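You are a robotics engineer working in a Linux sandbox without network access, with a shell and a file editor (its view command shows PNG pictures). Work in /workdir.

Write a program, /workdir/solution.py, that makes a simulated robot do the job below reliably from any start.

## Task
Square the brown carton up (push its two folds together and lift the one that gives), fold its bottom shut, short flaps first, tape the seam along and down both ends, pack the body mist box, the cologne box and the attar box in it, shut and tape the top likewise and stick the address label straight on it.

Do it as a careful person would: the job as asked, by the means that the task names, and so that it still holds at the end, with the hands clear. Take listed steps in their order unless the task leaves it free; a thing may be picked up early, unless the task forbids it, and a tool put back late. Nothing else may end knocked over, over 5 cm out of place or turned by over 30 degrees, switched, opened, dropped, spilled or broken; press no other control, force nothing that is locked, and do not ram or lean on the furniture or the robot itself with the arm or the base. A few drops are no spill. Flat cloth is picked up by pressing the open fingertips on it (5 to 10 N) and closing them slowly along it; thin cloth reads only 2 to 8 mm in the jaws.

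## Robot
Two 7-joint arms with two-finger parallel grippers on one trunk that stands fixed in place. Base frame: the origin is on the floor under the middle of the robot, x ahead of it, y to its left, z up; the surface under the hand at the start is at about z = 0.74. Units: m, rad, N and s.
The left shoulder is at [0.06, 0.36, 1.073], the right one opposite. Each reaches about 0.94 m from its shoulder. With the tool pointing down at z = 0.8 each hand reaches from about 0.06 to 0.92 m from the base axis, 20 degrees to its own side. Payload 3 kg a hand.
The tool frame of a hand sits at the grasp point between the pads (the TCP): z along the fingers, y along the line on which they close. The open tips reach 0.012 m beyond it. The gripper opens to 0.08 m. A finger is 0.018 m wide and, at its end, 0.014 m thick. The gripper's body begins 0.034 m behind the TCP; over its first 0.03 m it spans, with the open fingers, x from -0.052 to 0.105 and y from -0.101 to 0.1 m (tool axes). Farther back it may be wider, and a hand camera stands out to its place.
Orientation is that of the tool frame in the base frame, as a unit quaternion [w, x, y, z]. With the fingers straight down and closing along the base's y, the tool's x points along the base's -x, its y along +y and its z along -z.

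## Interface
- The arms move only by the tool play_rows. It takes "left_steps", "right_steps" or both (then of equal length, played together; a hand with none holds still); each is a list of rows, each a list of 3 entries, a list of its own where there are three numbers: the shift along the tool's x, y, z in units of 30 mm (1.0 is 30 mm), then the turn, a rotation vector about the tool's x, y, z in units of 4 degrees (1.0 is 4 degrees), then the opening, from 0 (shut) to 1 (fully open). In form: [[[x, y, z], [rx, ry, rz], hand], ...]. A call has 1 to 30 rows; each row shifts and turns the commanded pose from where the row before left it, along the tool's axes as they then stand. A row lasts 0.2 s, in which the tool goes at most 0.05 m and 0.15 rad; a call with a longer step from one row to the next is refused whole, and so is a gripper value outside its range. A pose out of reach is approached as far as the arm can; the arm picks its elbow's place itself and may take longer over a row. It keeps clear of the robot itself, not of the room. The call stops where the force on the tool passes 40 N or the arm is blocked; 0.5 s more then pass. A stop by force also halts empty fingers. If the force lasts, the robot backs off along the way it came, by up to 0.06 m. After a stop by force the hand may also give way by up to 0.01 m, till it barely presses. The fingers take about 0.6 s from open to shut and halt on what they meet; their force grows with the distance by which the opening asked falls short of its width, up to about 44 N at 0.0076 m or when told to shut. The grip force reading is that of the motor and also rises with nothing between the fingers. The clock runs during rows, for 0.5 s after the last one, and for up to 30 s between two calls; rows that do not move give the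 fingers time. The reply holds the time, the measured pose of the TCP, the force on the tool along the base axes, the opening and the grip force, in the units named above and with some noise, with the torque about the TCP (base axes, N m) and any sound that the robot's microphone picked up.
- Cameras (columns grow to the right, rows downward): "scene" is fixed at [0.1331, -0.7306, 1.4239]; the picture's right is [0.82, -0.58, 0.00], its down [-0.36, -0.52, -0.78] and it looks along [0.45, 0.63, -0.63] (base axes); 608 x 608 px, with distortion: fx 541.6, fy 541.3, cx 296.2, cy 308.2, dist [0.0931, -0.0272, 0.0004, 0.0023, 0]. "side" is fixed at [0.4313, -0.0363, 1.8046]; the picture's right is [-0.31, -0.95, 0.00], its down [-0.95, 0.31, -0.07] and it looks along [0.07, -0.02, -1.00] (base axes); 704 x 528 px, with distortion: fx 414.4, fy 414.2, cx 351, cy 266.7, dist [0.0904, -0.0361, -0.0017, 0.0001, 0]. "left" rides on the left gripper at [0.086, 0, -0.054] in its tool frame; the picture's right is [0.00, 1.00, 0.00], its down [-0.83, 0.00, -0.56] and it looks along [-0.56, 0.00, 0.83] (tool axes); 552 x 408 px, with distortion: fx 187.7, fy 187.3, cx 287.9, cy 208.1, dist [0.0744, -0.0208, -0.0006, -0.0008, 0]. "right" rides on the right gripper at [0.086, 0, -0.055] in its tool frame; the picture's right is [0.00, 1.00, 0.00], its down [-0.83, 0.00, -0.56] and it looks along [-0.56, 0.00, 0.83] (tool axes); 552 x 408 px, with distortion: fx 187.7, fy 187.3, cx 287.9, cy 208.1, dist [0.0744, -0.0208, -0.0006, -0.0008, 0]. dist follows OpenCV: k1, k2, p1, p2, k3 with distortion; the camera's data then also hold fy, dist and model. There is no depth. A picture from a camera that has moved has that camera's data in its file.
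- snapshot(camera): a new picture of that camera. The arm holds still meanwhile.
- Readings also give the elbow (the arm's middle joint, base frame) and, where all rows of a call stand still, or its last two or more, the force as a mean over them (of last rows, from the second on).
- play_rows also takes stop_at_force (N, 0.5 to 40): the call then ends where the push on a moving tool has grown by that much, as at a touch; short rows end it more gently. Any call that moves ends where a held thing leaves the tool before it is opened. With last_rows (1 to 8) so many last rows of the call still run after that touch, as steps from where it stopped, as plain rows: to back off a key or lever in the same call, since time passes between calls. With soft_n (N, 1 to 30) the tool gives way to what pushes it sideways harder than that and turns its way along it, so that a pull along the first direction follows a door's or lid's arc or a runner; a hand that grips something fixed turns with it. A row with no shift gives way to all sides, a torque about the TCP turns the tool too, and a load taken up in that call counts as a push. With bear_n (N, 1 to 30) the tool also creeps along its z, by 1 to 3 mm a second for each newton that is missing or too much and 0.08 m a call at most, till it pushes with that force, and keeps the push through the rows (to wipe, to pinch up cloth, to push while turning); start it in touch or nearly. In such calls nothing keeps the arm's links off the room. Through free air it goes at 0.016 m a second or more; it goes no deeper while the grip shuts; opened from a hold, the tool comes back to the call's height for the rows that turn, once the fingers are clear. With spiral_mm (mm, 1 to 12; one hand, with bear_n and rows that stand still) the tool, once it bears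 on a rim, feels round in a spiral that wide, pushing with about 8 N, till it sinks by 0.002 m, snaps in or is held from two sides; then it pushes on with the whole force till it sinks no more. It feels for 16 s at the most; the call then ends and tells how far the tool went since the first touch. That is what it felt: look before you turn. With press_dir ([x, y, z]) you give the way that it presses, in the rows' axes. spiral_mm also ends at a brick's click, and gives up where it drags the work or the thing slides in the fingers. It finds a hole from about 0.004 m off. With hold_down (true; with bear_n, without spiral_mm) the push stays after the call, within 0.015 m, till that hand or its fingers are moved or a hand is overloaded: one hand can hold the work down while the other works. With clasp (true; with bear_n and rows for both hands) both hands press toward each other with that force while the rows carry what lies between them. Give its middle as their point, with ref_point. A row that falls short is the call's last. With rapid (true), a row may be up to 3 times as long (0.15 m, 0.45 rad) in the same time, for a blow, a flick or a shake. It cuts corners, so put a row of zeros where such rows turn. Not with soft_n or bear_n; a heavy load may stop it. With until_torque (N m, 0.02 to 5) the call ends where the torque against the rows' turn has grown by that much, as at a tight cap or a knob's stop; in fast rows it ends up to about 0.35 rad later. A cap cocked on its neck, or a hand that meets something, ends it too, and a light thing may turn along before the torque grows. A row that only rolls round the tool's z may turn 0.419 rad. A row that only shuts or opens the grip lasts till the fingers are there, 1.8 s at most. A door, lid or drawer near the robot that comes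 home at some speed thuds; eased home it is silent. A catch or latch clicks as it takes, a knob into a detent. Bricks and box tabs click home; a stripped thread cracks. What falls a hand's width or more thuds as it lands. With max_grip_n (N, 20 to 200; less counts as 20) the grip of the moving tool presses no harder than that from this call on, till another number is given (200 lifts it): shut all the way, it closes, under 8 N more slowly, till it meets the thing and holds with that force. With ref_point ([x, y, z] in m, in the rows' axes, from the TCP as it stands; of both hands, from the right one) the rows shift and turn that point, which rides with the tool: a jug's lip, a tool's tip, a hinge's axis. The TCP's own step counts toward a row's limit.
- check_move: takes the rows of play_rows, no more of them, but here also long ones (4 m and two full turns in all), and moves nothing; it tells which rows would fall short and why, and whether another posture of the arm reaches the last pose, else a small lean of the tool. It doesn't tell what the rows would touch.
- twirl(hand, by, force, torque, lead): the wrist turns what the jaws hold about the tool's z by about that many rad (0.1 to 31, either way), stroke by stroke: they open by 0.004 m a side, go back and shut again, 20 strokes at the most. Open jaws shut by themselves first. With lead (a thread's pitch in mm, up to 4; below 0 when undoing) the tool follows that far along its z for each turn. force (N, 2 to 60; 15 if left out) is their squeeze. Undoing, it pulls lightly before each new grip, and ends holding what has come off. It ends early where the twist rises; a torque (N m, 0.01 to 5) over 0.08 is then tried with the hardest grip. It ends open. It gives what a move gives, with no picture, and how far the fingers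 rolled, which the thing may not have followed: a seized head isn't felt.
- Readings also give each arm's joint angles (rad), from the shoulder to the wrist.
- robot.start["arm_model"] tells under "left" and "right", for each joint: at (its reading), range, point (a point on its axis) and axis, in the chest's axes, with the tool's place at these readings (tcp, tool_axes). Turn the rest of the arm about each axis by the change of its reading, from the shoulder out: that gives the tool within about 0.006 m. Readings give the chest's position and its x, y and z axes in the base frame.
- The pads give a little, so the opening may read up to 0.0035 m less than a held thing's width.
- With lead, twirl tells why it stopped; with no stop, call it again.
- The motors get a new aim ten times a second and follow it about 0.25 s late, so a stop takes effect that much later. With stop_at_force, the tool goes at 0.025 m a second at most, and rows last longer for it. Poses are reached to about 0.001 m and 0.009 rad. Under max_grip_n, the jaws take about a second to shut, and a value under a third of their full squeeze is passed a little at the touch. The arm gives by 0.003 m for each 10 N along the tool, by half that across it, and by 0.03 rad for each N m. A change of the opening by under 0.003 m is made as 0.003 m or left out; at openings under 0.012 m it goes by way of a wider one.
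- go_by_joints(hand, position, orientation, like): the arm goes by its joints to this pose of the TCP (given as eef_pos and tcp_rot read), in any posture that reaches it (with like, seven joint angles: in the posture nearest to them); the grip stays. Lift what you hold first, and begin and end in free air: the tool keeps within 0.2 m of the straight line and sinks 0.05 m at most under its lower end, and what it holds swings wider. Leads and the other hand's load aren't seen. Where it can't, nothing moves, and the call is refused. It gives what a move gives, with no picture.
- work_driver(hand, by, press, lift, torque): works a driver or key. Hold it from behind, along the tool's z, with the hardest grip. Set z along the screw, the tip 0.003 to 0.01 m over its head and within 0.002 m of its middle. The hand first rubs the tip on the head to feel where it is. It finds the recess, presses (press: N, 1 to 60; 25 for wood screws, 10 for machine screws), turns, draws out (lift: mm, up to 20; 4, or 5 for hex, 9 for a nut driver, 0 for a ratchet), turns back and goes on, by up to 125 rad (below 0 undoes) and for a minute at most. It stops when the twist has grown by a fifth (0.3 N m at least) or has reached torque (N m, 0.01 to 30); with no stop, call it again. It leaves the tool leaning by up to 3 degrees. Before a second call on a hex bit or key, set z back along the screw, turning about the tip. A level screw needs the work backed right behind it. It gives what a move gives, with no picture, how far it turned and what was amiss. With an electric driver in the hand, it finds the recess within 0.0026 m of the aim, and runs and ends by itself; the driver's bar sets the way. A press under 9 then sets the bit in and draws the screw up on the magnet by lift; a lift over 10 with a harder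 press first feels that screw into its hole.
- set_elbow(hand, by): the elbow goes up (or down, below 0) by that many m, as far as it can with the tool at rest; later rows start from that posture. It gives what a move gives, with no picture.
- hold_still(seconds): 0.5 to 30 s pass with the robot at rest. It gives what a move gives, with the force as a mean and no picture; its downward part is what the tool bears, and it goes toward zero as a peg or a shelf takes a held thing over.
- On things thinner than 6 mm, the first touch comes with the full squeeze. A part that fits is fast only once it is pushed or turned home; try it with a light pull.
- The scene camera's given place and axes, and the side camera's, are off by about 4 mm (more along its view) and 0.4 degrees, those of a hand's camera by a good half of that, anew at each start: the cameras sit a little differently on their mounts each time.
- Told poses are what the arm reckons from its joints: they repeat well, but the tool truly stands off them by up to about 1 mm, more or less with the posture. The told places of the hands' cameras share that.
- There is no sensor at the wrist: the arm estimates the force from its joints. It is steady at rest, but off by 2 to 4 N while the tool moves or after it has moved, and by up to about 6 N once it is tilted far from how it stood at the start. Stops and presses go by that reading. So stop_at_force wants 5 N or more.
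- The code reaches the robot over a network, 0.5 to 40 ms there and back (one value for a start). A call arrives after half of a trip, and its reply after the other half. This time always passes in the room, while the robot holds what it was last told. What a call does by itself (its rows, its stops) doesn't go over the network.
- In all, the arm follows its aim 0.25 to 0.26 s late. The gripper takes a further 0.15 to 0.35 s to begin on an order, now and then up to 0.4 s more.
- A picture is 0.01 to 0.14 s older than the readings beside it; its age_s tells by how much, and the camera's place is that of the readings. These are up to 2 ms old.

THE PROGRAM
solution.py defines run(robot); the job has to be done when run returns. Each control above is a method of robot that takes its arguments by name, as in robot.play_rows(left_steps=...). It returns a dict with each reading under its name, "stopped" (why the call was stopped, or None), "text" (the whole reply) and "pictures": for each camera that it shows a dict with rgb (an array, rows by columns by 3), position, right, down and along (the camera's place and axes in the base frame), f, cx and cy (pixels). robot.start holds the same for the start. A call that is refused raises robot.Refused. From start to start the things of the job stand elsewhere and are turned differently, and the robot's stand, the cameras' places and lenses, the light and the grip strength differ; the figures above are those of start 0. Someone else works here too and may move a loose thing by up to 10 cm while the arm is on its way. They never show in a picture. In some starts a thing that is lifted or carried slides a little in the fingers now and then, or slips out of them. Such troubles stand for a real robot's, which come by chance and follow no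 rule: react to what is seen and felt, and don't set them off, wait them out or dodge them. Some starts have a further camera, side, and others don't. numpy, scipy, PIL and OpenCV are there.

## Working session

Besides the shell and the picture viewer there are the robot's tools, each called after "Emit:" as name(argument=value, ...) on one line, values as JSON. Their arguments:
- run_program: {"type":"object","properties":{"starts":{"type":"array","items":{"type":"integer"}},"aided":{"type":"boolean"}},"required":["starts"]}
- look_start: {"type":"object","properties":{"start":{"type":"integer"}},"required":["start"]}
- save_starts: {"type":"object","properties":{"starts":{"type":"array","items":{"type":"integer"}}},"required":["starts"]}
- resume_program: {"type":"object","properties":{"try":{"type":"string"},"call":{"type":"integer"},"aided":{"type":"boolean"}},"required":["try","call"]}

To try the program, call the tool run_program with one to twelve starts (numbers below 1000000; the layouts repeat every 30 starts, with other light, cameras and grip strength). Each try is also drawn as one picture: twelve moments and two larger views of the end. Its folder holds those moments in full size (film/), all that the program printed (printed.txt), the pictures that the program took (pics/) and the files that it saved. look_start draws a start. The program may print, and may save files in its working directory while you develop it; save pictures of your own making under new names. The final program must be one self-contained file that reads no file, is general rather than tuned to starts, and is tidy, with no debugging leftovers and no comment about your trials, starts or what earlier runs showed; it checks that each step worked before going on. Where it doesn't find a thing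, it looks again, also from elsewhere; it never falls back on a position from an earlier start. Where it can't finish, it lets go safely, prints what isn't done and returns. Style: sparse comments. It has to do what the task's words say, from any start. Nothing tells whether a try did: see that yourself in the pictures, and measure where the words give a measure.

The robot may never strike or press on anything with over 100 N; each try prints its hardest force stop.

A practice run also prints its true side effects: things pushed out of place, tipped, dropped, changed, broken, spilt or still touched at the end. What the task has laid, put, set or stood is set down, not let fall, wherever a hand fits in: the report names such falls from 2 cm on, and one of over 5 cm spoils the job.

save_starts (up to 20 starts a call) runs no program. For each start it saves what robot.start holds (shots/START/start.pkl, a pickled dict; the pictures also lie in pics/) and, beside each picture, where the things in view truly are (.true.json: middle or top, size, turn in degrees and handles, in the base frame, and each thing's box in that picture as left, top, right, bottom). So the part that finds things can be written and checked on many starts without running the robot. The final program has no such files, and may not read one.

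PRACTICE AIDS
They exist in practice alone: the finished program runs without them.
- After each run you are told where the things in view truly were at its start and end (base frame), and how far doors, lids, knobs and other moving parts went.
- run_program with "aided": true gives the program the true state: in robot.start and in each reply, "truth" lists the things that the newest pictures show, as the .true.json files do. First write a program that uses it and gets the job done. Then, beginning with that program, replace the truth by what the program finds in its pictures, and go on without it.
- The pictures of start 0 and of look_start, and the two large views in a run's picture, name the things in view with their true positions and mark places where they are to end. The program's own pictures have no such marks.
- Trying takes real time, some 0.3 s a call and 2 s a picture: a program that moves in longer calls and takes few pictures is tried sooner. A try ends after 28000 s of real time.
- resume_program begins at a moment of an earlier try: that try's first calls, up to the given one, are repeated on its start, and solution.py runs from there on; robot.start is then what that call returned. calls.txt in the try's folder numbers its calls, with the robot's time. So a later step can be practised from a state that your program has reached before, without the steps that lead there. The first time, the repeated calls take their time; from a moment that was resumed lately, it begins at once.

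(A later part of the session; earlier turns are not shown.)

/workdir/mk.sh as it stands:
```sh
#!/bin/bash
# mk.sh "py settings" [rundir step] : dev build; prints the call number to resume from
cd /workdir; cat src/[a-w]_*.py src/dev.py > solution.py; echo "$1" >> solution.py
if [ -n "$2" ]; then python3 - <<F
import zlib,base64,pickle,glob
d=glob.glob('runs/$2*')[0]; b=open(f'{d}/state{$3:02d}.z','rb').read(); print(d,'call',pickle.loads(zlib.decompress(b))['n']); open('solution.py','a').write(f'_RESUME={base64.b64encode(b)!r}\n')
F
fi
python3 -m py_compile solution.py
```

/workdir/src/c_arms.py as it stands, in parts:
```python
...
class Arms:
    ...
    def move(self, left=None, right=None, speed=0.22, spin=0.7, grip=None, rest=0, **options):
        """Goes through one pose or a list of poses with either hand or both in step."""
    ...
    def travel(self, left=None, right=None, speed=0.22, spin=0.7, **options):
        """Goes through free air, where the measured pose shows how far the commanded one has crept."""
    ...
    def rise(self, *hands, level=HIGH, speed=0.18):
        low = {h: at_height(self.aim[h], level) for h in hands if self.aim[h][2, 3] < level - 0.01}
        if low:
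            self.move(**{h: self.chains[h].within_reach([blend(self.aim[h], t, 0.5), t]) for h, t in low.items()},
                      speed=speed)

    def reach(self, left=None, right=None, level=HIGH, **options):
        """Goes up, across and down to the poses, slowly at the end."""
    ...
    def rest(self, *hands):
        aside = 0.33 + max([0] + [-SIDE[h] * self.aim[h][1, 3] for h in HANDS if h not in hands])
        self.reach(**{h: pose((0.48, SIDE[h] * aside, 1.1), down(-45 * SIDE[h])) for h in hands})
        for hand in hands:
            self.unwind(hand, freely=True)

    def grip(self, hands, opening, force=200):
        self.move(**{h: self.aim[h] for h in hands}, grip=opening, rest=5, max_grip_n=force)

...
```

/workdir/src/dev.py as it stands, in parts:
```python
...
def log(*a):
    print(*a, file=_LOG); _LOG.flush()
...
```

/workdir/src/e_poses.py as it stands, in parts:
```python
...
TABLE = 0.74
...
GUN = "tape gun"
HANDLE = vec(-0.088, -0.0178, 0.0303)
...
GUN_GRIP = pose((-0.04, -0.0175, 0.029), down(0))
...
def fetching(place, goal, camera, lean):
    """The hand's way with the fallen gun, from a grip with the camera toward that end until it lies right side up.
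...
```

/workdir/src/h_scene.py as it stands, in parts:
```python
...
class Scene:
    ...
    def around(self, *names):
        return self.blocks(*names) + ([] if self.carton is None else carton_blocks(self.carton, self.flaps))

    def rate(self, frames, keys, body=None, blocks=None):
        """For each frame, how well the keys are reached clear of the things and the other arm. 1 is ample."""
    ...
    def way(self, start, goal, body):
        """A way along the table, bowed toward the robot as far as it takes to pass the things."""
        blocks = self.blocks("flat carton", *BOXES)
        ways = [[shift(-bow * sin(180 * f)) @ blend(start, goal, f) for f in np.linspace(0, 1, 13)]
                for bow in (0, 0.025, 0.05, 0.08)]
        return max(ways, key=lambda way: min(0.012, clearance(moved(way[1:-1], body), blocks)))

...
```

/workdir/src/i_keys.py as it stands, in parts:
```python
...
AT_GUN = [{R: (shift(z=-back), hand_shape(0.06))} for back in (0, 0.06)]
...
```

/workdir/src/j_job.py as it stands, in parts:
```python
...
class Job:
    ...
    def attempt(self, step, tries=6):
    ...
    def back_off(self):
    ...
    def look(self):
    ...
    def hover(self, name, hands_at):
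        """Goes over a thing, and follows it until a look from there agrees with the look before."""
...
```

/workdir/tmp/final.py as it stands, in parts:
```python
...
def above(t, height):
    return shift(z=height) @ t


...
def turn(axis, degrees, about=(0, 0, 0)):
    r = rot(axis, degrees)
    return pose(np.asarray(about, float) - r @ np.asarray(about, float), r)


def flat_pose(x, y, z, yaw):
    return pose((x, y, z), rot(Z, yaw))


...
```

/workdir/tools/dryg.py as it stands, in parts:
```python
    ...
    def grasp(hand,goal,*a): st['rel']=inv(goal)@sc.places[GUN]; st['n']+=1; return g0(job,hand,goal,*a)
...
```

```bash
cd /workdir; sed -n 64,74p runs/074_start106/log.txt | cut -c1-140; sed -n '476,480p' runs/074_start106/calls.txt | cut -c1-100; ./mk.sh "_FAILS=6; _PEEK=(10,); _UPTO=11; _HOOK='sc=job.scene; job.lost=[GUN]; job.homes[GUN]=sc.places[GUN]; sc.carton=job.stands[\"top\"]; sc.flaps[:]=90'" 073_start106 10
```

```text
!#472 tape.shut t=873.3 R[0.5834,-0.5434,1.0795] F[-2,0,0] w0.0 heard: thud stopped in row 3 (right hand): the held thing left the tool; the
!FAILED stopped in row 3 (right hand): the held thing left the tool; the comma shut tape reach travel
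pic 11 fail scene 
#474 put_down.let_go t=874.9 L[0.5292,0.055,0.8608] F[-2,2,7] w0.0446 R[0.5832,-0.5435,1.0797] F[-2,0,1] w0.0 
#475 back_off.let_go t=877.0 R[0.5829,-0.5435,1.0797] F[-2,0,1] w0.0497 
#476 back_off.let_go t=879.4 L[0.5227,0.0626,0.8965] F[-1,0,-1] w0.0446 R[0.583,-0.5522,1.1185] F[-2,-1,2] w0.0497 | bt=53 ft=58 lt=87 rt=87
#477 back_off.let_go t=881.3 R[0.4796,-0.3297,1.0997] F[-2,-1,0] w0.0497 
#478 back_off.let_go t=883.1 L[0.5219,0.064,1.0589] F[-1,1,0] w0.0446 | ft=53
#479 back_off.let_go t=885.0 L[0.4805,0.331,1.1084] F[0,-1,1] w0.0446 | gun=[694,-376,767]y-169t176
#480 look_from.measure_carton t=887.3 L[0.6122,0.2303,1.1138] F[-2,1,0] w0.0797 R[0.614,-0.126,1.1079] F[-1,1,1] w0.0799 
pic 12 look_from.measure_carton left 
476 879.4 s play_rows
477 881.3 s play_rows
478 883.1 s play_rows
479 885.0 s play_rows
480 887.3 s play_rows
runs/073_start106 call 415
```

Emit:
resume_program(try="runs/074_start106", call=479, aided=true)

```text
start 106: the program ran to its end; ended at 1134 s after 122 calls; force stops 1, the hardest at 40 N; side effects: none; picture: runs/075_start106/film.png
truly, at the start (base frame, m): brown carton middle [0.434, -0.141, 0.742], turned -70.0 degrees; body mist box middle [0.413, 0.188, 0.758], turned 35.0 degrees; brown carton inside top [0.392, -0.156, 0.813], turned -70.0 degrees; cologne box middle [0.567, 0.047, 0.758], turned 125.0 degrees; attar box middle [0.617, 0.181, 0.758], turned 25.0 degrees; address label middle [0.648, -0.127, 0.815], turned -113.0 degrees; brown carton back top flap middle [0.563, -0.243, 0.751], turned to 0.0 degrees (shut 90.0, open 0.0); brown carton back wall middle [0.482, -0.273, 0.751], turned to 178.0 degrees (shut 90.0, open 0.0); brown carton right wall middle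 [0.493, -0.301, 0.744], turned to 2.0 degrees (shut 90.0, open 0.0); label feeder middle [0.688, -0.143, 0.777], turned -113.0 degrees; brown carton right bottom flap middle [0.415, -0.329, 0.744], turned to -0.0 degrees (shut 90.0, open 0.0); brown carton back bottom flap middle [0.401, -0.302, 0.751], turned to 0.0 degrees (shut 90.0, open 0.0); brown carton front top flap middle [0.515, -0.112, 0.742], turned to 0.0 degrees (shut 90.0, open 0.0); brown carton left top flap middle [0.501, -0.085, 0.748], turned to 0.0 degrees (shut 90.0, open 0.0); brown carton left wall middle [0.424, -0.113, 0.748], turned to 2.0 degrees (shut 90.0, open 0.0); brown carton front bottom flap middle [0.353, -0.171, 0.742], turned to 0.0 degrees (shut 90.0, open 0.0)
truly, at the end (base frame, m): brown carton middle [0.554, -0.02, 0.792], turned 176.0 degrees; cologne box middle [0.613, 0.054, 0.765], turned 0.0 degrees; attar box middle [0.557, 0.064, 0.761], turned -6.0 degrees; address label middle [0.648, -0.127, 0.815], turned -113.0 degrees; brown carton back top flap middle [0.563, 0.095, 0.865], turned to 52.9 degrees (shut 90.0, open 0.0); brown carton right top flap middle [0.494, 0.056, 0.841], turned to 87.0 degrees (shut 90.0, open 0.0); brown carton back wall middle [0.565, 0.123, 0.792], turned to 90.1 degrees (shut 90.0, open 0.0); brown carton front top flap middle [0.556, 0.008, 0.865], turned to 52.9 degrees (shut 90.0, open 0.0); brown carton right wall middle [0.458, 0.059, 0.792], turned to 89.9 degrees (shut 90.0, open 0.0); brown carton left top flap middle [0.626, 0.046, 0.841], turned to 87.0 degrees (shut 90.0, open 0.0); label feeder middle [0.688, -0.143, 0.777], turned -113.0 degrees
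truly, parts that move: brown carton back top flap turns from 90 (shut) to 0 (open) degrees: 0 at the start, -2.8 to 90.3 on the way, 52.9 at the end; brown carton back wall turns from 90 (shut) to 0 (open) degrees: 178 at the start, 90.1 to 178 on the way, 90.1 at the end; brown carton right wall turns from 90 (shut) to 0 (open) degrees: 2 at the start, 2 to 89.9 on the way, 89.9 at the end; brown carton right bottom flap turns from 90 (shut) to 0 (open) degrees: -0 at the start, -0 to 89.9 on the way, 89.7 at the end; brown carton back bottom flap turns from 90 (shut) to 0 (open) degrees: 0 at the start, 0 to 0 on the way, 0 at the end; brown carton front top flap turns from 90 (shut) to 0 (open) degrees: 0 at the start, -0.1 to 90.3 on the way, 52.9 at the end; brown carton left top flap turns from 90 (shut) to 0 (open) degrees: 0 at the start, 0 to 95.2 on the way, 87 at the end; brown carton left wall turns from 90 (shut) to 0 (open) degrees: 2 at the start, 2 to 89.9 on the way, 89.9 at the end
Stopped at 10 shutting and taping the top Failed('a pose was out of reach')
```

```bash
cd /workdir; grep -E '^!|^==|@see tape|gun=' runs/075_start106/log.txt | cut -c1-220; ls runs/075_start106 | grep -E 'fail' | grep png
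```

```text
== 10 shutting and taping the top call 415 real 166
#426 look_from.survey t=904.0 L[0.6664,0.1019,1.1171] F[-1,-1,1] w0.0797 R[0.6801,-0.2428,1.1176] F[-1,-1,1] w0.0799 | gun=[965,57,798]y176t90
@see tape gun s0.44 0.78 s0.80 0.76 s0.73 0.76 s0.90 0.74 s0.43 0.14 s0.47 0.20 (1.000,0.020,178) err 35,-37,1.8
!#434 fetch_gun.find_lost t=928.7 R[0.7982,-0.1063,1.0632] F[0,0,1] w0.0799 right hand out of reach, approached as far as the arm can: row 13 (row 13: the arm is stretched; short by 0.005 m and 0.017 rad) 
!FAILED a pose was out of reach park find_lost fetch_gun reach travel
!#437 back_off.let_go t=931.4 L[0.48,0.3299,1.1136] F[-1,-1,0] w0.0797 R[0.7962,-0.1073,1.0699] F[0,0,0] w0.0799 right hand out of reach, approached as far as the arm can: row 3 (row 3: the arm is stretched; short by 0.0
@see tape gun s0.47 0.79 s0.81 0.81 s0.73 0.81 s0.88 0.76 s0.43 0.18 s0.48 0.24 (1.002,0.020,177) err 37,-37,1.3
!#453 fetch_gun.find_lost t=967.8 R[0.7983,-0.1061,1.0626] F[-1,-1,0] w0.0799 right hand out of reach, approached as far as the arm can: row 14 (row 14: the arm is stretched; short by 0.017 m and 0.035 rad) 
!FAILED a pose was out of reach park find_lost fetch_gun reach travel
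!#456 back_off.let_go t=971.1 L[0.48,0.3297,1.1083] F[0,0,0] w0.0797 R[0.7977,-0.1072,1.067] F[-1,0,0] w0.0799 right hand out of reach, approached as far as the arm can: row 2 (row 2: the arm is stretched; short by 0.005
@see tape gun s0.46 0.77 s0.81 0.82 s0.73 0.83 s0.91 0.78 s0.44 0.22 s0.50 0.16 (1.005,0.020,177) err 40,-37,1.1
!#472 fetch_gun.find_lost t=1006.5 R[0.7976,-0.1092,1.0632] F[0,-1,0] w0.0799 right hand out of reach, approached as far as the arm can: row 14 (row 14: the arm is stretched; short by 0.02 m and 0.035 rad) 
!FAILED a pose was out of reach park find_lost fetch_gun reach travel
!#475 back_off.let_go t=1010.2 L[0.4804,0.3296,1.1129] F[-1,-1,-1] w0.0797 R[0.7961,-0.1099,1.0706] F[-1,0,0] w0.0799 right hand out of reach, approached as far as the arm can: row 3 (row 3: the arm is stretched; short b
@see tape gun s0.45 0.76 s0.81 0.81 s0.73 0.79 s0.90 0.70 s0.45 0.25 s0.52 0.23 (1.002,0.020,177) err 37,-37,1.3
!#492 fetch_gun.find_lost t=1046.0 R[0.7986,-0.1082,1.0623] F[-1,-1,0] w0.0799 right hand out of reach, approached as far as the arm can: row 14 (row 14: the arm is stretched; short by 0.018 m and 0.035 rad) 
!FAILED a pose was out of reach park find_lost fetch_gun reach travel
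!#495 back_off.let_go t=1049.5 L[0.4799,0.3294,1.1131] F[-1,0,1] w0.0797 R[0.7962,-0.1093,1.0712] F[-1,-2,0] w0.0799 right hand out of reach, approached as far as the arm can: row 3 (row 3: the arm is stretched; short by
@see tape gun s0.45 0.75 s0.80 0.78 s0.73 0.82 s0.89 0.71 s0.44 0.04 s0.48 0.19 (0.997,0.020,178) err 32,-37,1.6
!#511 fetch_gun.find_lost t=1086.0 R[0.7969,-0.1049,1.0624] F[-1,0,1] w0.0799 right hand out of reach, approached as far as the arm can: row 13 (row 13: the arm is stretched; short by 0.004 m and 0.017 rad) 
!FAILED a pose was out of reach park find_lost fetch_gun reach travel
!#514 back_off.let_go t=1089.7 L[0.4801,0.3298,1.1095] F[-1,0,0] w0.0797 R[0.7959,-0.1053,1.0667] F[-2,1,1] w0.0799 right hand out of reach, approached as far as the arm can: row 2 (row 2: the arm is stretched; short by 
@see tape gun s0.44 0.77 s0.81 0.78 s0.72 0.78 s0.90 0.70 s0.45 0.22 s0.48 0.19 (1.003,0.020,177) err 38,-37,1.3
!#531 fetch_gun.find_lost t=1126.2 R[0.7975,-0.1085,1.0619] F[-1,0,0] w0.0799 right hand out of reach, approached as far as the arm can: row 14 (row 14: the arm is stretched; short by 0.017 m and 0.035 rad) 
!FAILED a pose was out of reach park find_lost fetch_gun reach travel
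!#534 back_off.let_go t=1129.9 L[0.48,0.3295,1.113] F[0,0,0] w0.0797 R[0.7961,-0.1093,1.0695] F[-1,0,-1] w0.0799 right hand out of reach, approached as far as the arm can: row 3 (row 3: the arm is stretched; short by 0.0
!FAILED a pose was out of reach shut settle make_room park find_lost fetch_gun reach travel
!STOP 10 KeyError(Failed('a pose was out of reach'))
d011_fail_scene.png
d020_fail_scene.png
d029_fail_scene.png
d038_fail_scene.png
d047_fail_scene.png
d056_fail_scene.png
d057_fail_scene.png
```

```bash
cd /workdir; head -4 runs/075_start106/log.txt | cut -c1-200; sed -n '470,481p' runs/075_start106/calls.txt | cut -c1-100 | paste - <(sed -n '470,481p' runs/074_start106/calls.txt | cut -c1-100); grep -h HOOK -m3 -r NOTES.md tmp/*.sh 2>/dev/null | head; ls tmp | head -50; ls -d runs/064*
```

```text
== 10 shutting and taping the top call 415 real 166
#416 look_from.measure_carton t=893.0 L[0.6128,0.2287,1.1065] F[-1,1,1] w0.0797 R[0.612,-0.1266,1.1054] F[-1,0,0] w0.0799 | attar =[557,64,761]y-6t0 cologn=[613,54,765]y0t0 carton=[554,-20,792]y176t90
pic 1 look_from.measure_carton left 
pic 2 look_from.measure_carton right 
470 868.9 s play_rows	470 868.9 s play_rows
471 871.6 s play_rows	471 871.6 s play_rows
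472 876.2 s play_rows	472 873.3 s play_rows
473 876.2 s snapshot	473 873.3 s snapshot
474 877.8 s play_rows	474 874.9 s play_rows
475 878.9 s play_rows	475 877.0 s play_rows
476 881.2 s play_rows	476 879.4 s play_rows
477 882.4 s play_rows	477 881.3 s play_rows
478 884.3 s play_rows	478 883.1 s play_rows
479 886.3 s play_rows	479 885.0 s play_rows
480 893.0 s play_rows	480 887.3 s play_rows
481 893.1 s snapshot	481 887.4 s snapshot
a.png
b.png
camerr.pkl
d17.txt
d27.txt
dry
dry.txt
final.py
hook.py
ikdata.pkl
layouts.pkl
m.py
m1.py
m2.py
pm.py
r1.txt
t.py
runs/064_start71
runs/064_start74
runs/064_start78
runs/064_start79
runs/064_start80
runs/064_start81
runs/064_start82
runs/064_start85
runs/064_start88
runs/064_start89
```

```bash
cd /workdir; cat tmp/hook.py; cat mk.sh
```

```text
arms, scene = job.arms, job.scene
start = flat_pose(0.651,0.031,UPENDED,156); goal = job.stands['erect']
hold = inv(start) @ vec(arms.aim[L], arms.aim[R])
hold = vec(shift(y=0.002)@hold[0], shift(y=-0.002)@hold[1])
for t in [above(t, 0.008) for t in scene.way(start, goal, carton_shape(UPENDED))]:
    arms.both(t @ hold, speed=0.04, spin=0.4); c=spy.truth['brown carton']
    log('@rel', (inv(t) @ flat_pose(*c['centre'], c['yaw']) @ shift(y=0.0717))[:3,3], wrap(c['yaw']-yaw_of(t)), c)
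#!/bin/bash
# mk.sh "py settings" [rundir step] : dev build; prints the call number to resume from
cd /workdir; cat src/[a-w]_*.py src/dev.py > solution.py; echo "$1" >> solution.py
if [ -n "$2" ]; then python3 - <<F
import zlib,base64,pickle,glob
d=glob.glob('runs/$2*')[0]; b=open(f'{d}/state{$3:02d}.z','rb').read(); print(d,'call',pickle.loads(zlib.decompress(b))['n']); open('solution.py','a').write(f'_RESUME={base64.b64encode(b)!r}\n')
F
fi
python3 -m py_compile solution.py
```

```bash
cd /workdir; cat > tmp/hook.py <<'E'
def test(job):
    arms, scene = job.arms, job.scene
    job.look(); home = scene.places[GUN]
    for target in (0.69, -0.38, -168), (0.44, -0.5, -5), (0.66, -0.6, -161):
        log('== target', target)
        job.homes[GUN] = home; arms.rest(*HANDS)
        place = job.hover(GUN, lambda at: {R: above(at @ GUN_GRIP, 0.14)}) @ turn(X, 180, HANDLE)
        goal = flat_pose(*target[:2], TABLE, target[2])
        grip, *way = max((fetching(place, goal, c, 0) for c in (-X, X)), key=lambda w: scene.rate(w, AT_GUN, blocks=scene.around(GUN)).min())
        try:
            arms.reach(right=above(grip, 0.05), grip=0.08); job.grasp(R, grip, 0.07, (0.017, 0.036), 20)
            arms.rise(R, level=way[0][2, 3], speed=0.08); arms.travel(right=way[0]); arms.move(right=way, speed=0.06)
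        except Failed as e: log('!setup', e)
        arms.grip([R], 0.08); job.back_off()
        job.lost = [GUN]; job.attempt(job.find_lost); job.attempt(job.tidy_gun)
try: test(job)
except Exception as e: log('!CRASH', _tb.format_exc()[-300:])
E
./mk.sh "_FAILS=4; _UPTO=0; _HOOK=$(python3 -c "print(repr(open('tmp/hook.py').read()))")"
```

```text
(no output)
```

Emit:
run_program(starts=[106,91], aided=true)

```text
start 106: the program ran to its end; ended at 750 s after 303 calls; force stops 0; side effects: none; picture: runs/076_start106/film.png
truly, at the start (base frame, m): brown carton middle [0.434, -0.141, 0.742], turned -70.0 degrees; body mist box middle [0.413, 0.188, 0.758], turned 35.0 degrees; brown carton inside top [0.392, -0.156, 0.813], turned -70.0 degrees; cologne box middle [0.567, 0.047, 0.758], turned 125.0 degrees; attar box middle [0.617, 0.181, 0.758], turned 25.0 degrees; address label middle [0.648, -0.127, 0.815], turned -113.0 degrees; brown carton back top flap middle [0.563, -0.243, 0.751], turned to 0.0 degrees (shut 90.0, open 0.0); brown carton back wall middle [0.482, -0.273, 0.751], turned to 178.0 degrees (shut 90.0, open 0.0); brown carton right wall middle [0.493, -0.301, 0.744], turned to 2.0 degrees (shut 90.0, open 0.0); label feeder middle [0.688, -0.143, 0.777], turned -113.0 degrees; brown carton right bottom flap middle [0.415, -0.329, 0.744], turned to -0.0 degrees (shut 90.0, open 0.0); brown carton back bottom flap middle [0.401, -0.302, 0.751], turned to 0.0 degrees (shut 90.0, open 0.0); brown carton front top flap middle [0.515, -0.112, 0.742], turned to 0.0 degrees (shut 90.0, open 0.0); brown carton left top flap middle [0.501, -0.085, 0.748], turned to 0.0 degrees (shut 90.0, open 0.0); brown carton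 left wall middle [0.424, -0.113, 0.748], turned to 2.0 degrees (shut 90.0, open 0.0); brown carton front bottom flap middle [0.353, -0.171, 0.742], turned to 0.0 degrees (shut 90.0, open 0.0)
truly, at the end (base frame, m): brown carton middle [0.434, -0.141, 0.742], turned -70.0 degrees; body mist box middle [0.413, 0.188, 0.758], turned 35.0 degrees; brown carton inside top [0.392, -0.156, 0.814], turned -70.0 degrees; cologne box middle [0.567, 0.047, 0.758], turned 125.0 degrees; attar box middle [0.617, 0.181, 0.758], turned 25.0 degrees; address label middle [0.648, -0.127, 0.815], turned -113.0 degrees; brown carton back wall middle [0.482, -0.272, 0.751], turned to 178.0 degrees (shut 90.0, open 0.0); brown carton right wall middle [0.493, -0.301, 0.744], turned to 2.0 degrees (shut 90.0, open 0.0); brown carton back bottom flap middle [0.401, -0.302, 0.751], turned to 0.0 degrees (shut 90.0, open 0.0); brown carton right bottom flap middle [0.415, -0.329, 0.744], turned to 0.0 degrees (shut 90.0, open 0.0); brown carton back top flap middle [0.563, -0.243, 0.75], turned to 0.4 degrees (shut 90.0, open 0.0); brown carton front bottom flap middle [0.353, -0.171, 0.742], turned to -0.0 degrees (shut 90.0, open 0.0); brown carton left wall middle [0.424, -0.113, 0.748], turned to 2.0 degrees (shut 90.0, open 0.0); brown carton front top flap middle [0.515, -0.111, 0.742], turned to -0.0 degrees (shut 90.0, open 0.0); brown carton left bottom flap middle [0.347, -0.141, 0.748], turned to 0.0 degrees (shut 90.0, open 0.0); label feeder middle [0.688, -0.143, 0.777], turned -113.0 degrees
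truly, parts that move: brown carton back top flap turns from 90 (shut) to 0 (open) degrees: 0 at the start, 0 to 0.5 on the way, 0.4 at the end; brown carton back wall turns from 90 (shut) to 0 (open) degrees: 178 at the start, 178 to 178 on the way, 178 at the end; brown carton right wall turns from 90 (shut) to 0 (open) degrees: 2 at the start, 2 to 2 on the way, 2 at the end; brown carton right bottom flap turns from 90 (shut) to 0 (open) degrees: -0 at the start, -0 to -0 on the way, 0 at the end; brown carton back bottom flap turns from 90 (shut) to 0 (open) degrees: 0 at the start, 0 to 0 on the way, 0 at the end; brown carton front top flap turns from 90 (shut) to 0 (open) degrees: 0 at the start, 0 to 0 on the way, -0 at the end; brown carton left top flap turns from 90 (shut) to 0 (open) degrees: 0 at the start, 0 to 0 on the way, 0 at the end; brown carton left wall turns from 90 (shut) to 0 (open) degrees: 2 at the start, 2 to 2 on the way, 2 at the end

start 91: the program ran to its end; ended at 620 s after 241 calls; force stops 0; side effects: none; picture: runs/076_start91/film.png
truly, at the start (base frame, m): brown carton middle [0.414, -0.254, 0.742], turned -35.0 degrees; body mist box middle [0.376, -0.015, 0.758], turned 167.0 degrees; brown carton inside top [0.388, -0.29, 0.813], turned -35.0 degrees; cologne box middle [0.503, -0.007, 0.758], turned 86.0 degrees; attar box middle [0.362, 0.161, 0.758], turned 63.0 degrees; address label middle [0.623, 0.015, 0.815], turned -113.0 degrees; brown carton back wall middle [0.529, -0.333, 0.751], turned to 178.0 degrees (shut 90.0, open 0.0); brown carton back bottom flap middle [0.479, -0.404, 0.751], turned to 0.0 degrees (shut 90.0, open 0.0); brown carton back top flap middle [0.578,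 -0.262, 0.751], turned to 0.0 degrees (shut 90.0, open 0.0); brown carton front bottom flap middle [0.364, -0.325, 0.742], turned to 0.0 degrees (shut 90.0, open 0.0); brown carton left wall middle [0.389, -0.237, 0.748], turned to 2.0 degrees (shut 90.0, open 0.0); brown carton front top flap middle [0.463, -0.183, 0.742], turned to 0.0 degrees (shut 90.0, open 0.0); brown carton left bottom flap middle [0.342, -0.304, 0.748], turned to 0.0 degrees (shut 90.0, open 0.0); brown carton left top flap middle [0.436, -0.169, 0.748], turned to 0.0 degrees (shut 90.0, open 0.0); label feeder middle [0.662, -0.003, 0.777], turned -113.0 degrees; red tape gun middle [0.593, -0.63, 0.769], turned -15.0 degrees
truly, at the end (base frame, m): brown carton middle [0.405, -0.258, 0.742], turned -6.0 degrees; body mist box middle [0.376, -0.015, 0.758], turned 167.0 degrees; brown carton inside top [0.401, -0.302, 0.813], turned -6.0 degrees; cologne box middle [0.503, -0.007, 0.758], turned 86.0 degrees; attar box middle [0.362, 0.161, 0.758], turned 63.0 degrees; address label middle [0.623, 0.015, 0.815], turned -113.0 degrees; brown carton back bottom flap middle [0.535, -0.358, 0.75], turned to 0.4 degrees (shut 90.0, open 0.0); brown carton back wall middle [0.544, -0.272, 0.751], turned to 178.0 degrees (shut 90.0, open 0.0); brown carton front bottom flap middle [0.396, -0.344, 0.742], turned to 0.0 degrees (shut 90.0, open 0.0); brown carton left bottom flap middle [0.367, -0.337, 0.748], turned to 0.0 degrees (shut 90.0, open 0.0); brown carton left wall middle [0.375, -0.255, 0.748], turned to 2.0 degrees (shut 90.0, open 0.0); brown carton back top flap middle [0.553, -0.187, 0.751], turned to 0.0 degrees (shut 90.0, open 0.0); brown carton right top flap middle [0.583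, -0.194, 0.744], turned to 0.0 degrees (shut 90.0, open 0.0); brown carton front top flap middle [0.414, -0.172, 0.742], turned to 0.0 degrees (shut 90.0, open 0.0); brown carton left top flap middle [0.384, -0.173, 0.748], turned to 0.0 degrees (shut 90.0, open 0.0)
truly, parts that move: brown carton back wall turns from 90 (shut) to 0 (open) degrees: 178 at the start, 178 to 178 on the way, 178 at the end; brown carton back bottom flap turns from 90 (shut) to 0 (open) degrees: 0 at the start, 0 to 0.4 on the way, 0.4 at the end; brown carton back top flap turns from 90 (shut) to 0 (open) degrees: 0 at the start, 0 to 0 on the way, 0 at the end; brown carton front bottom flap turns from 90 (shut) to 0 (open) degrees: 0 at the start, 0 to 0 on the way, 0 at the end; brown carton left wall turns from 90 (shut) to 0 (open) degrees: 2 at the start, 2 to 2 on the way, 2 at the end; brown carton front top flap turns from 90 (shut) to 0 (open) degrees: 0 at the start, 0 to 0 on the way, 0 at the end; brown carton left bottom flap turns from 90 (shut) to 0 (open) degrees: 0 at the start, 0 to 0 on the way, 0 at the end; brown carton left top flap turns from 90 (shut) to 0 (open) degrees: 0 at the start, 0 to 0 on the way, 0 at the end
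```

```bash
cd /workdir; for s in 106 91; do grep -E '^!|^==|@see tape' runs/076_start$s/log.txt | grep -v 'changed by as much' | sed -E 's/@see tape gun (s[0-9.]+ [0-9.]+ )+/@ /' | cut -c1-160 | paste -sd' ' | sed 's/ ==/\n==/g'; done
```

```text
@ (0.585,-0.614,10) err 1,3,0.9
== target (0.69, -0.38, -168) @ (0.584,-0.616,9) err -0,1,0.1 @ (0.666,-0.352,-168) err -2,0,1.6 @ (0.589,-0.597,72) err -2,3,1.6 !#68 fetch_gun.find_lost t=187.9 R[0.5486,-0.6387,0.9087] F[-1,0,0] w0.0 heard: thud stopped in row 10 (right hand): the held thing left the tool; the commanded !FAILED stopped in row 10 (right hand): the held thing left the tool; the comm find_lost fetch_gun @ (0.540,-0.687,71) err -0,-0,0.7 @ (0.591,-0.597,71) err -1,3,1.4 @ (0.584,-0.614,11) err -0,2,0.9 @ (0.583,-0.615,10) err -1,1,0.1
== target (0.44, -0.5, -5) @ (0.583,-0.615,10) err -1,1,0.2 !#147  t=385.0 R[0.663,-0.537,1.0498] F[-2,-1,0] w0.0167 stopped in row 8 (right hand): the held thing left the tool; the commanded pose is now the measured one !setup stopped in row 8 (right hand): the held thing left the tool; the commanded pose is now the measured one @ (0.659,-0.726,50) err 30,-20,-2.4 @ (0.545,-0.603,53) err 20,-14,3.3 @ (0.556,-0.603,35) err -1,3,2.2 @ (0.587,-0.613,11) err 1,3,1.5 @ (0.585,-0.615,10) err -1,1,1.0
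== target (0.66, -0.6, -161) @ (0.585,-0.615,10) err -1,1,0.8 @ (0.635,-0.570,-161) err 1,3,-0.3 @ (0.589,-0.598,72) err -1,2,1.8 @ (0.585,-0.614,11) err 0,2,1.1 @ (0.584,-0.616,10) err -1,0,-0.1
== done real 840
@ (0.591,-0.628,-15) err -2,2,0.1
== target (0.69, -0.38, -168) @ (0.594,-0.630,-16) err 1,0,-0.6 @ (0.678,-0.352,-168) err 1,0,-0.7 @ (0.589,-0.610,78) err -7,3,2.5 @ (0.590,-0.629,-16) err -1,-1,-0.7 @ (0.594,-0.629,-15) err 3,-1,-0.2
== target (0.44, -0.5, -5) @ (0.593,-0.628,-15) err 2,-0,-0.3 !#99  t=258.2 R[0.4045,-0.5149,0.9429] F[1,-2,2] w0.022 right hand out of reach, approached as far as the arm can: row 8 (row 8: the arm would meet the robot's  !setup a pose was out of reach !#101 back_off t=261.5 L[0.4808,0.3305,1.1052] F[-1,1,2] w0.0799 R[0.4045,-0.5149,0.9426] F[2,-1,1] w0.0799 right hand out of reach, approached as far as the ar @ (0.485,-0.514,-17) err -2,-0,-0.3 @ (0.603,-0.616,46) err -2,-0,1.4 @ (0.590,-0.630,-15) err -1,0,-0.1 @ (0.593,-0.631,-15) err 2,-1,-0.1
== target (0.66, -0.6, -161) @ (0.593,-0.630,-15) err 2,-0,-0.0 @ (0.638,-0.569,-162) err -1,2,-1.3 @ (0.590,-0.608,77) err -7,3,2.5 @ (0.590,-0.629,-15) err -2,0,-0.5 @ (0.592,-0.629,-15) err 0,0,-0.5
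== done real 706
```

```bash
cd /workdir; cp -r src bak/src_076; ./mk.sh "_FAILS=10; _PEEK=(3,11)"
```

```text
(no output)
```

Emit:
run_program(starts=[110,111,112,113,114,115,116,117,118,119], aided=true)

```text
start 110: the program ran to its end; ended at 1177 s after 629 calls; force stops 0; side effects: none; picture: runs/077_start110/film.png
truly, at the start (base frame, m): brown carton middle [0.4, -0.184, 0.742], turned -87.0 degrees; body mist box middle [0.384, 0.006, 0.758], turned 175.0 degrees; brown carton inside top [0.355, -0.187, 0.813], turned -87.0 degrees; cologne box middle [0.557, 0.024, 0.758], turned -87.0 degrees; attar box middle [0.533, 0.162, 0.758], turned -67.0 degrees; address label middle [0.658, -0.17, 0.815], turned -99.0 degrees; brown carton back top flap middle [0.493, -0.319, 0.751], turned to 0.0 degrees (shut 90.0, open 0.0); brown carton right top flap middle [0.491, -0.35, 0.744], turned to -0.0 degrees (shut 90.0, open 0.0); brown carton back wall middle [0.407, -0.324, 0.751], turned to 178.0 degrees (shut 90.0, open 0.0); brown carton right wall middle [0.409, -0.354, 0.744], turned to 2.0 degrees (shut 90.0, open 0.0); brown carton front top flap middle [0.486, -0.18, 0.742], turned to 0.0 degrees (shut 90.0, open 0.0); brown carton left top flap middle [0.48, -0.15, 0.748], turned to 0.0 degrees (shut 90.0, open 0.0); label feeder middle [0.701, -0.177, 0.777], turned -99.0 degrees; brown carton back bottom flap middle [0.321, -0.328, 0.751], turned to 0.0 degrees (shut 90.0, open 0.0); brown carton left wall middle [0.398, -0.154, 0.748], turned to 2.0 degrees (shut 90.0, open 0.0); brown carton right bottom flap middle [0.326, -0.358, 0.744], turned to -0.0 degrees (shut 90.0, open 0.0)
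truly, at the end (base frame, m): brown carton middle [0.514, 0.017, 0.792], turned -176.0 degrees; body mist box middle [0.454, 0.094, 0.765], turned 1.0 degrees; brown carton inside top [0.509, 0.088, 0.748], turned -176.0 degrees; cologne box middle [0.565, 0.098, 0.765], turned 8.0 degrees; attar box middle [0.508, 0.104, 0.761], turned -176.0 degrees; address label middle [0.513, 0.055, 0.845], turned -86.0 degrees; brown carton back top flap middle [0.507, 0.125, 0.843], turned to 90.3 degrees (shut 90.0, open 0.0); brown carton back wall middle [0.504, 0.16, 0.792], turned to 90.1 degrees (shut 90.0, open 0.0); brown carton right top flap middle [0.443, 0.084, 0.839], turned to 90.0 degrees (shut 90.0, open 0.0); brown carton left top flap middle [0.575, 0.093, 0.839], turned to 90.0 degrees (shut 90.0, open 0.0); brown carton front top flap middle [0.512, 0.052, 0.843], turned to 90.3 degrees (shut 90.0, open 0.0); brown carton right wall middle [0.408, 0.081, 0.792], turned to 89.9 degrees (shut 90.0, open 0.0); brown carton left wall middle [0.611, 0.096, 0.792], turned to 89.9 degrees (shut 90.0, open 0.0); brown carton back bottom flap middle [0.507, 0.125, 0.742], turned to 90.0 degrees (shut 90.0, open 0.0); label feeder middle [0.701, -0.176, 0.777], turned -99.0 degrees; brown carton left bottom flap middle [0.575, 0.093, 0.745], turned to 89.7 degrees (shut 90.0, open 0.0)
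truly, parts that move: brown carton back top flap turns from 90 (shut) to 0 (open) degrees: 0 at the start, -78 to 90.3 on the way, 90.3 at the end; brown carton right top flap turns from 90 (shut) to 0 (open) degrees: -0 at the start, -97.4 to 140.7 on the way, 90 at the end; brown carton back wall turns from 90 (shut) to 0 (open) degrees: 178 at the start, 45 to 178 on the way, 90.1 at the end; brown carton right wall turns from 90 (shut) to 0 (open) degrees: 2 at the start, 2 to 135 on the way, 89.9 at the end; brown carton front top flap turns from 90 (shut) to 0 (open) degrees: 0 at the start, -79.1 to 90.3 on the way, 90.3 at the end; brown carton left top flap turns from 90 (shut) to 0 (open) degrees: 0 at the start, -96.5 to 140.8 on the way, 90 at the end; brown carton back bottom flap turns from 90 (shut) to 0 (open) degrees: 0 at the start, -1.3 to 90.4 on the way, 90 at the end; brown carton left wall turns from 90 (shut) to 0 (open) degrees: 2 at the start, 2 to 135 on the way, 89.9 at the end

start 111: the program ran to its end; ended at 992 s after 552 calls; force stops 0; side effects: none; picture: runs/077_start111/film.png
truly, at the start (base frame, m): body mist box middle [0.533, 0.206, 0.758], turned 75.0 degrees; brown carton inside top [0.419, -0.187, 0.813], turned -51.0 degrees; cologne box middle [0.546, 0.051, 0.758], turned -66.0 degrees; attar box middle [0.409, 0.199, 0.758], turned 153.0 degrees; address label middle [0.674, 0.081, 0.815], turned -53.0 degrees; brown carton back top flap middle [0.609, -0.213, 0.751], turned to 0.0 degrees (shut 90.0, open 0.0); brown carton back wall middle [0.542, -0.267, 0.751], turned to 178.0 degrees (shut 90.0, open 0.0); label feeder middle [0.708, 0.107, 0.777], turned -53.0 degrees; brown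 carton back bottom flap middle [0.475, -0.322, 0.751], turned to 0.0 degrees (shut 90.0, open 0.0); brown carton right bottom flap middle [0.497, -0.343, 0.744], turned to -0.0 degrees (shut 90.0, open 0.0); brown carton front top flap middle [0.521, -0.104, 0.742], turned to 0.0 degrees (shut 90.0, open 0.0); brown carton left top flap middle [0.499, -0.083, 0.748], turned to 0.0 degrees (shut 90.0, open 0.0); brown carton left wall middle [0.435, -0.135, 0.748], turned to 2.0 degrees (shut 90.0, open 0.0); red tape gun middle [0.618, -0.534, 0.769], turned 32.0 degrees; brown carton front bottom flap middle [0.387, -0.213, 0.742], turned to 0.0 degrees (shut 90.0, open 0.0); brown carton left bottom flap middle [0.371, -0.187, 0.748], turned to 0.0 degrees (shut 90.0, open 0.0)
truly, at the end (base frame, m): brown carton middle [0.451, 0.139, 0.792], turned -176.0 degrees; body mist box middle [0.393, 0.215, 0.765], turned -178.0 degrees; brown carton inside top [0.446, 0.21, 0.748], turned -176.0 degrees; cologne box middle [0.504, 0.216, 0.765], turned 10.0 degrees; attar box middle [0.446, 0.219, 0.761], turned -178.0 degrees; address label middle [0.45, 0.179, 0.845], turned -88.0 degrees; brown carton back top flap middle [0.444, 0.246, 0.843], turned to 90.3 degrees (shut 90.0, open 0.0); brown carton left top flap middle [0.512, 0.215, 0.839], turned to 90.0 degrees (shut 90.0, open 0.0); brown carton front top flap middle [0.449, 0.174, 0.843], turned to 90.3 degrees (shut 90.0, open 0.0); brown carton right top flap middle [0.38, 0.206, 0.839], turned to 90.0 degrees (shut 90.0, open 0.0); brown carton back wall middle [0.441, 0.282, 0.792], turned to 90.1 degrees (shut 90.0, open 0.0); brown carton left wall middle [0.548, 0.217, 0.792], turned to 89.9 degrees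 (shut 90.0, open 0.0); brown carton right wall middle [0.345, 0.203, 0.792], turned to 89.9 degrees (shut 90.0, open 0.0); brown carton back bottom flap middle [0.444, 0.246, 0.742], turned to 90.0 degrees (shut 90.0, open 0.0); brown carton left bottom flap middle [0.512, 0.215, 0.745], turned to 89.7 degrees (shut 90.0, open 0.0); brown carton front bottom flap middle [0.449, 0.174, 0.742], turned to 90.0 degrees (shut 90.0, open 0.0)
truly, parts that move: brown carton back top flap turns from 90 (shut) to 0 (open) degrees: 0 at the start, -79.8 to 90.3 on the way, 90.3 at the end; brown carton back wall turns from 90 (shut) to 0 (open) degrees: 178 at the start, 45 to 178 on the way, 90.1 at the end; brown carton back bottom flap turns from 90 (shut) to 0 (open) degrees: 0 at the start, -0.1 to 90.3 on the way, 90 at the end; brown carton right bottom flap turns from 90 (shut) to 0 (open) degrees: -0 at the start, -0 to 155.7 on the way, 89.7 at the end; brown carton front top flap turns from 90 (shut) to 0 (open) degrees: 0 at the start, -78.9 to 90.4 on the way, 90.3 at the end; brown carton left top flap turns from 90 (shut) to 0 (open) degrees: 0 at the start, -98.4 to 140.7 on the way, 90 at the end; brown carton left wall turns from 90 (shut) to 0 (open) degrees: 2 at the start, 2 to 135 on the way, 89.9 at the end; brown carton front bottom flap turns from 90 (shut) to 0 (open) degrees: 0 at the start, -0.3 to 90.4 on the way, 90 at the end

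start 112: the program ran to its end; ended at 318 s after 215 calls; force stops 1, the hardest at 40 N; side effects: none; picture: runs/077_start112/film.png
truly, at the start (base frame, m): brown carton middle [0.403, -0.099, 0.742], turned -78.0 degrees; body mist box middle [0.445, 0.163, 0.758], turned -51.0 degrees; brown carton inside top [0.359, -0.108, 0.813], turned -78.0 degrees; cologne box middle [0.591, 0.179, 0.758], turned -90.0 degrees; attar box middle [0.311, 0.082, 0.758], turned -91.0 degrees; address label middle [0.635, 0.027, 0.815], turned -81.0 degrees; brown carton back top flap middle [0.516, -0.218, 0.751], turned to 0.0 degrees (shut 90.0, open 0.0); brown carton right top flap middle [0.518, -0.249, 0.744], turned to -0.0 degrees (shut 90.0, open 0.0); brown carton back wall middle [0.432, -0.236, 0.751], turned to 178.0 degrees (shut 90.0, open 0.0); brown carton front top flap middle [0.487, -0.082, 0.742], turned to 0.0 degrees (shut 90.0, open 0.0); label feeder middle [0.678, 0.034, 0.777], turned -81.0 degrees; brown carton left top flap middle [0.477, -0.053, 0.748], turned to 0.0 degrees (shut 90.0, open 0.0); brown carton right wall middle [0.438, -0.266, 0.744], turned to 2.0 degrees (shut 90.0, open 0.0); brown carton left wall middle [0.397, -0.07, 0.748], turned to 2.0 degrees (shut 90.0, open 0.0); brown carton back bottom flap middle [0.347, -0.254, 0.751], turned to 0.0 degrees (shut 90.0, open 0.0); brown carton right bottom flap middle [0.357, -0.283, 0.744], turned to -0.0 degrees (shut 90.0, open 0.0)
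truly, at the end (base frame, m): brown carton middle [0.552, 0.016, 0.791], turned -93.0 degrees; body mist box middle [0.82, 0.414, 0.758], turned 0.0 degrees; brown carton inside top [0.482, 0.02, 0.838], turned -93.0 degrees; cologne box middle [0.698, 0.412, 0.758], turned -135.0 degrees; attar box middle [0.79, 0.293, 0.758], turned -90.0 degrees; address label middle [0.637, 0.027, 0.811], turned -81.0 degrees; brown carton left top flap middle [0.602, 0.109, 0.89], turned to 0.0 degrees (shut 90.0, open 0.0); brown carton left wall middle [0.527, 0.113, 0.857], turned to 84.4 degrees (shut 90.0, open 0.0); brown carton right top flap middle [0.592, -0.095, 0.89], turned to -1.4 degrees (shut 90.0, open 0.0); brown carton right wall middle [0.517, -0.09, 0.856], turned to 84.4 degrees (shut 90.0, open 0.0); brown carton left bottom flap middle [0.452, 0.117, 0.823], turned to 0.0 degrees (shut 90.0, open 0.0); brown carton back top flap middle [0.571, 0.002, 0.957], turned to 0.0 degrees (shut 90.0, open 0.0); brown carton back wall middle [0.493, 0.006, 0.922], turned to 95.6 degrees (shut 90.0, open 0.0); brown carton right bottom flap middle [0.442, -0.087, 0.822], turned to -0.0 degrees (shut 90.0, open 0.0); red tape gun middle [0.542, -0.476, 0.769], turned 2.0 degrees; brown carton back bottom flap middle [0.414, 0.01, 0.886], turned to 0.0 degrees (shut 90.0, open 0.0)
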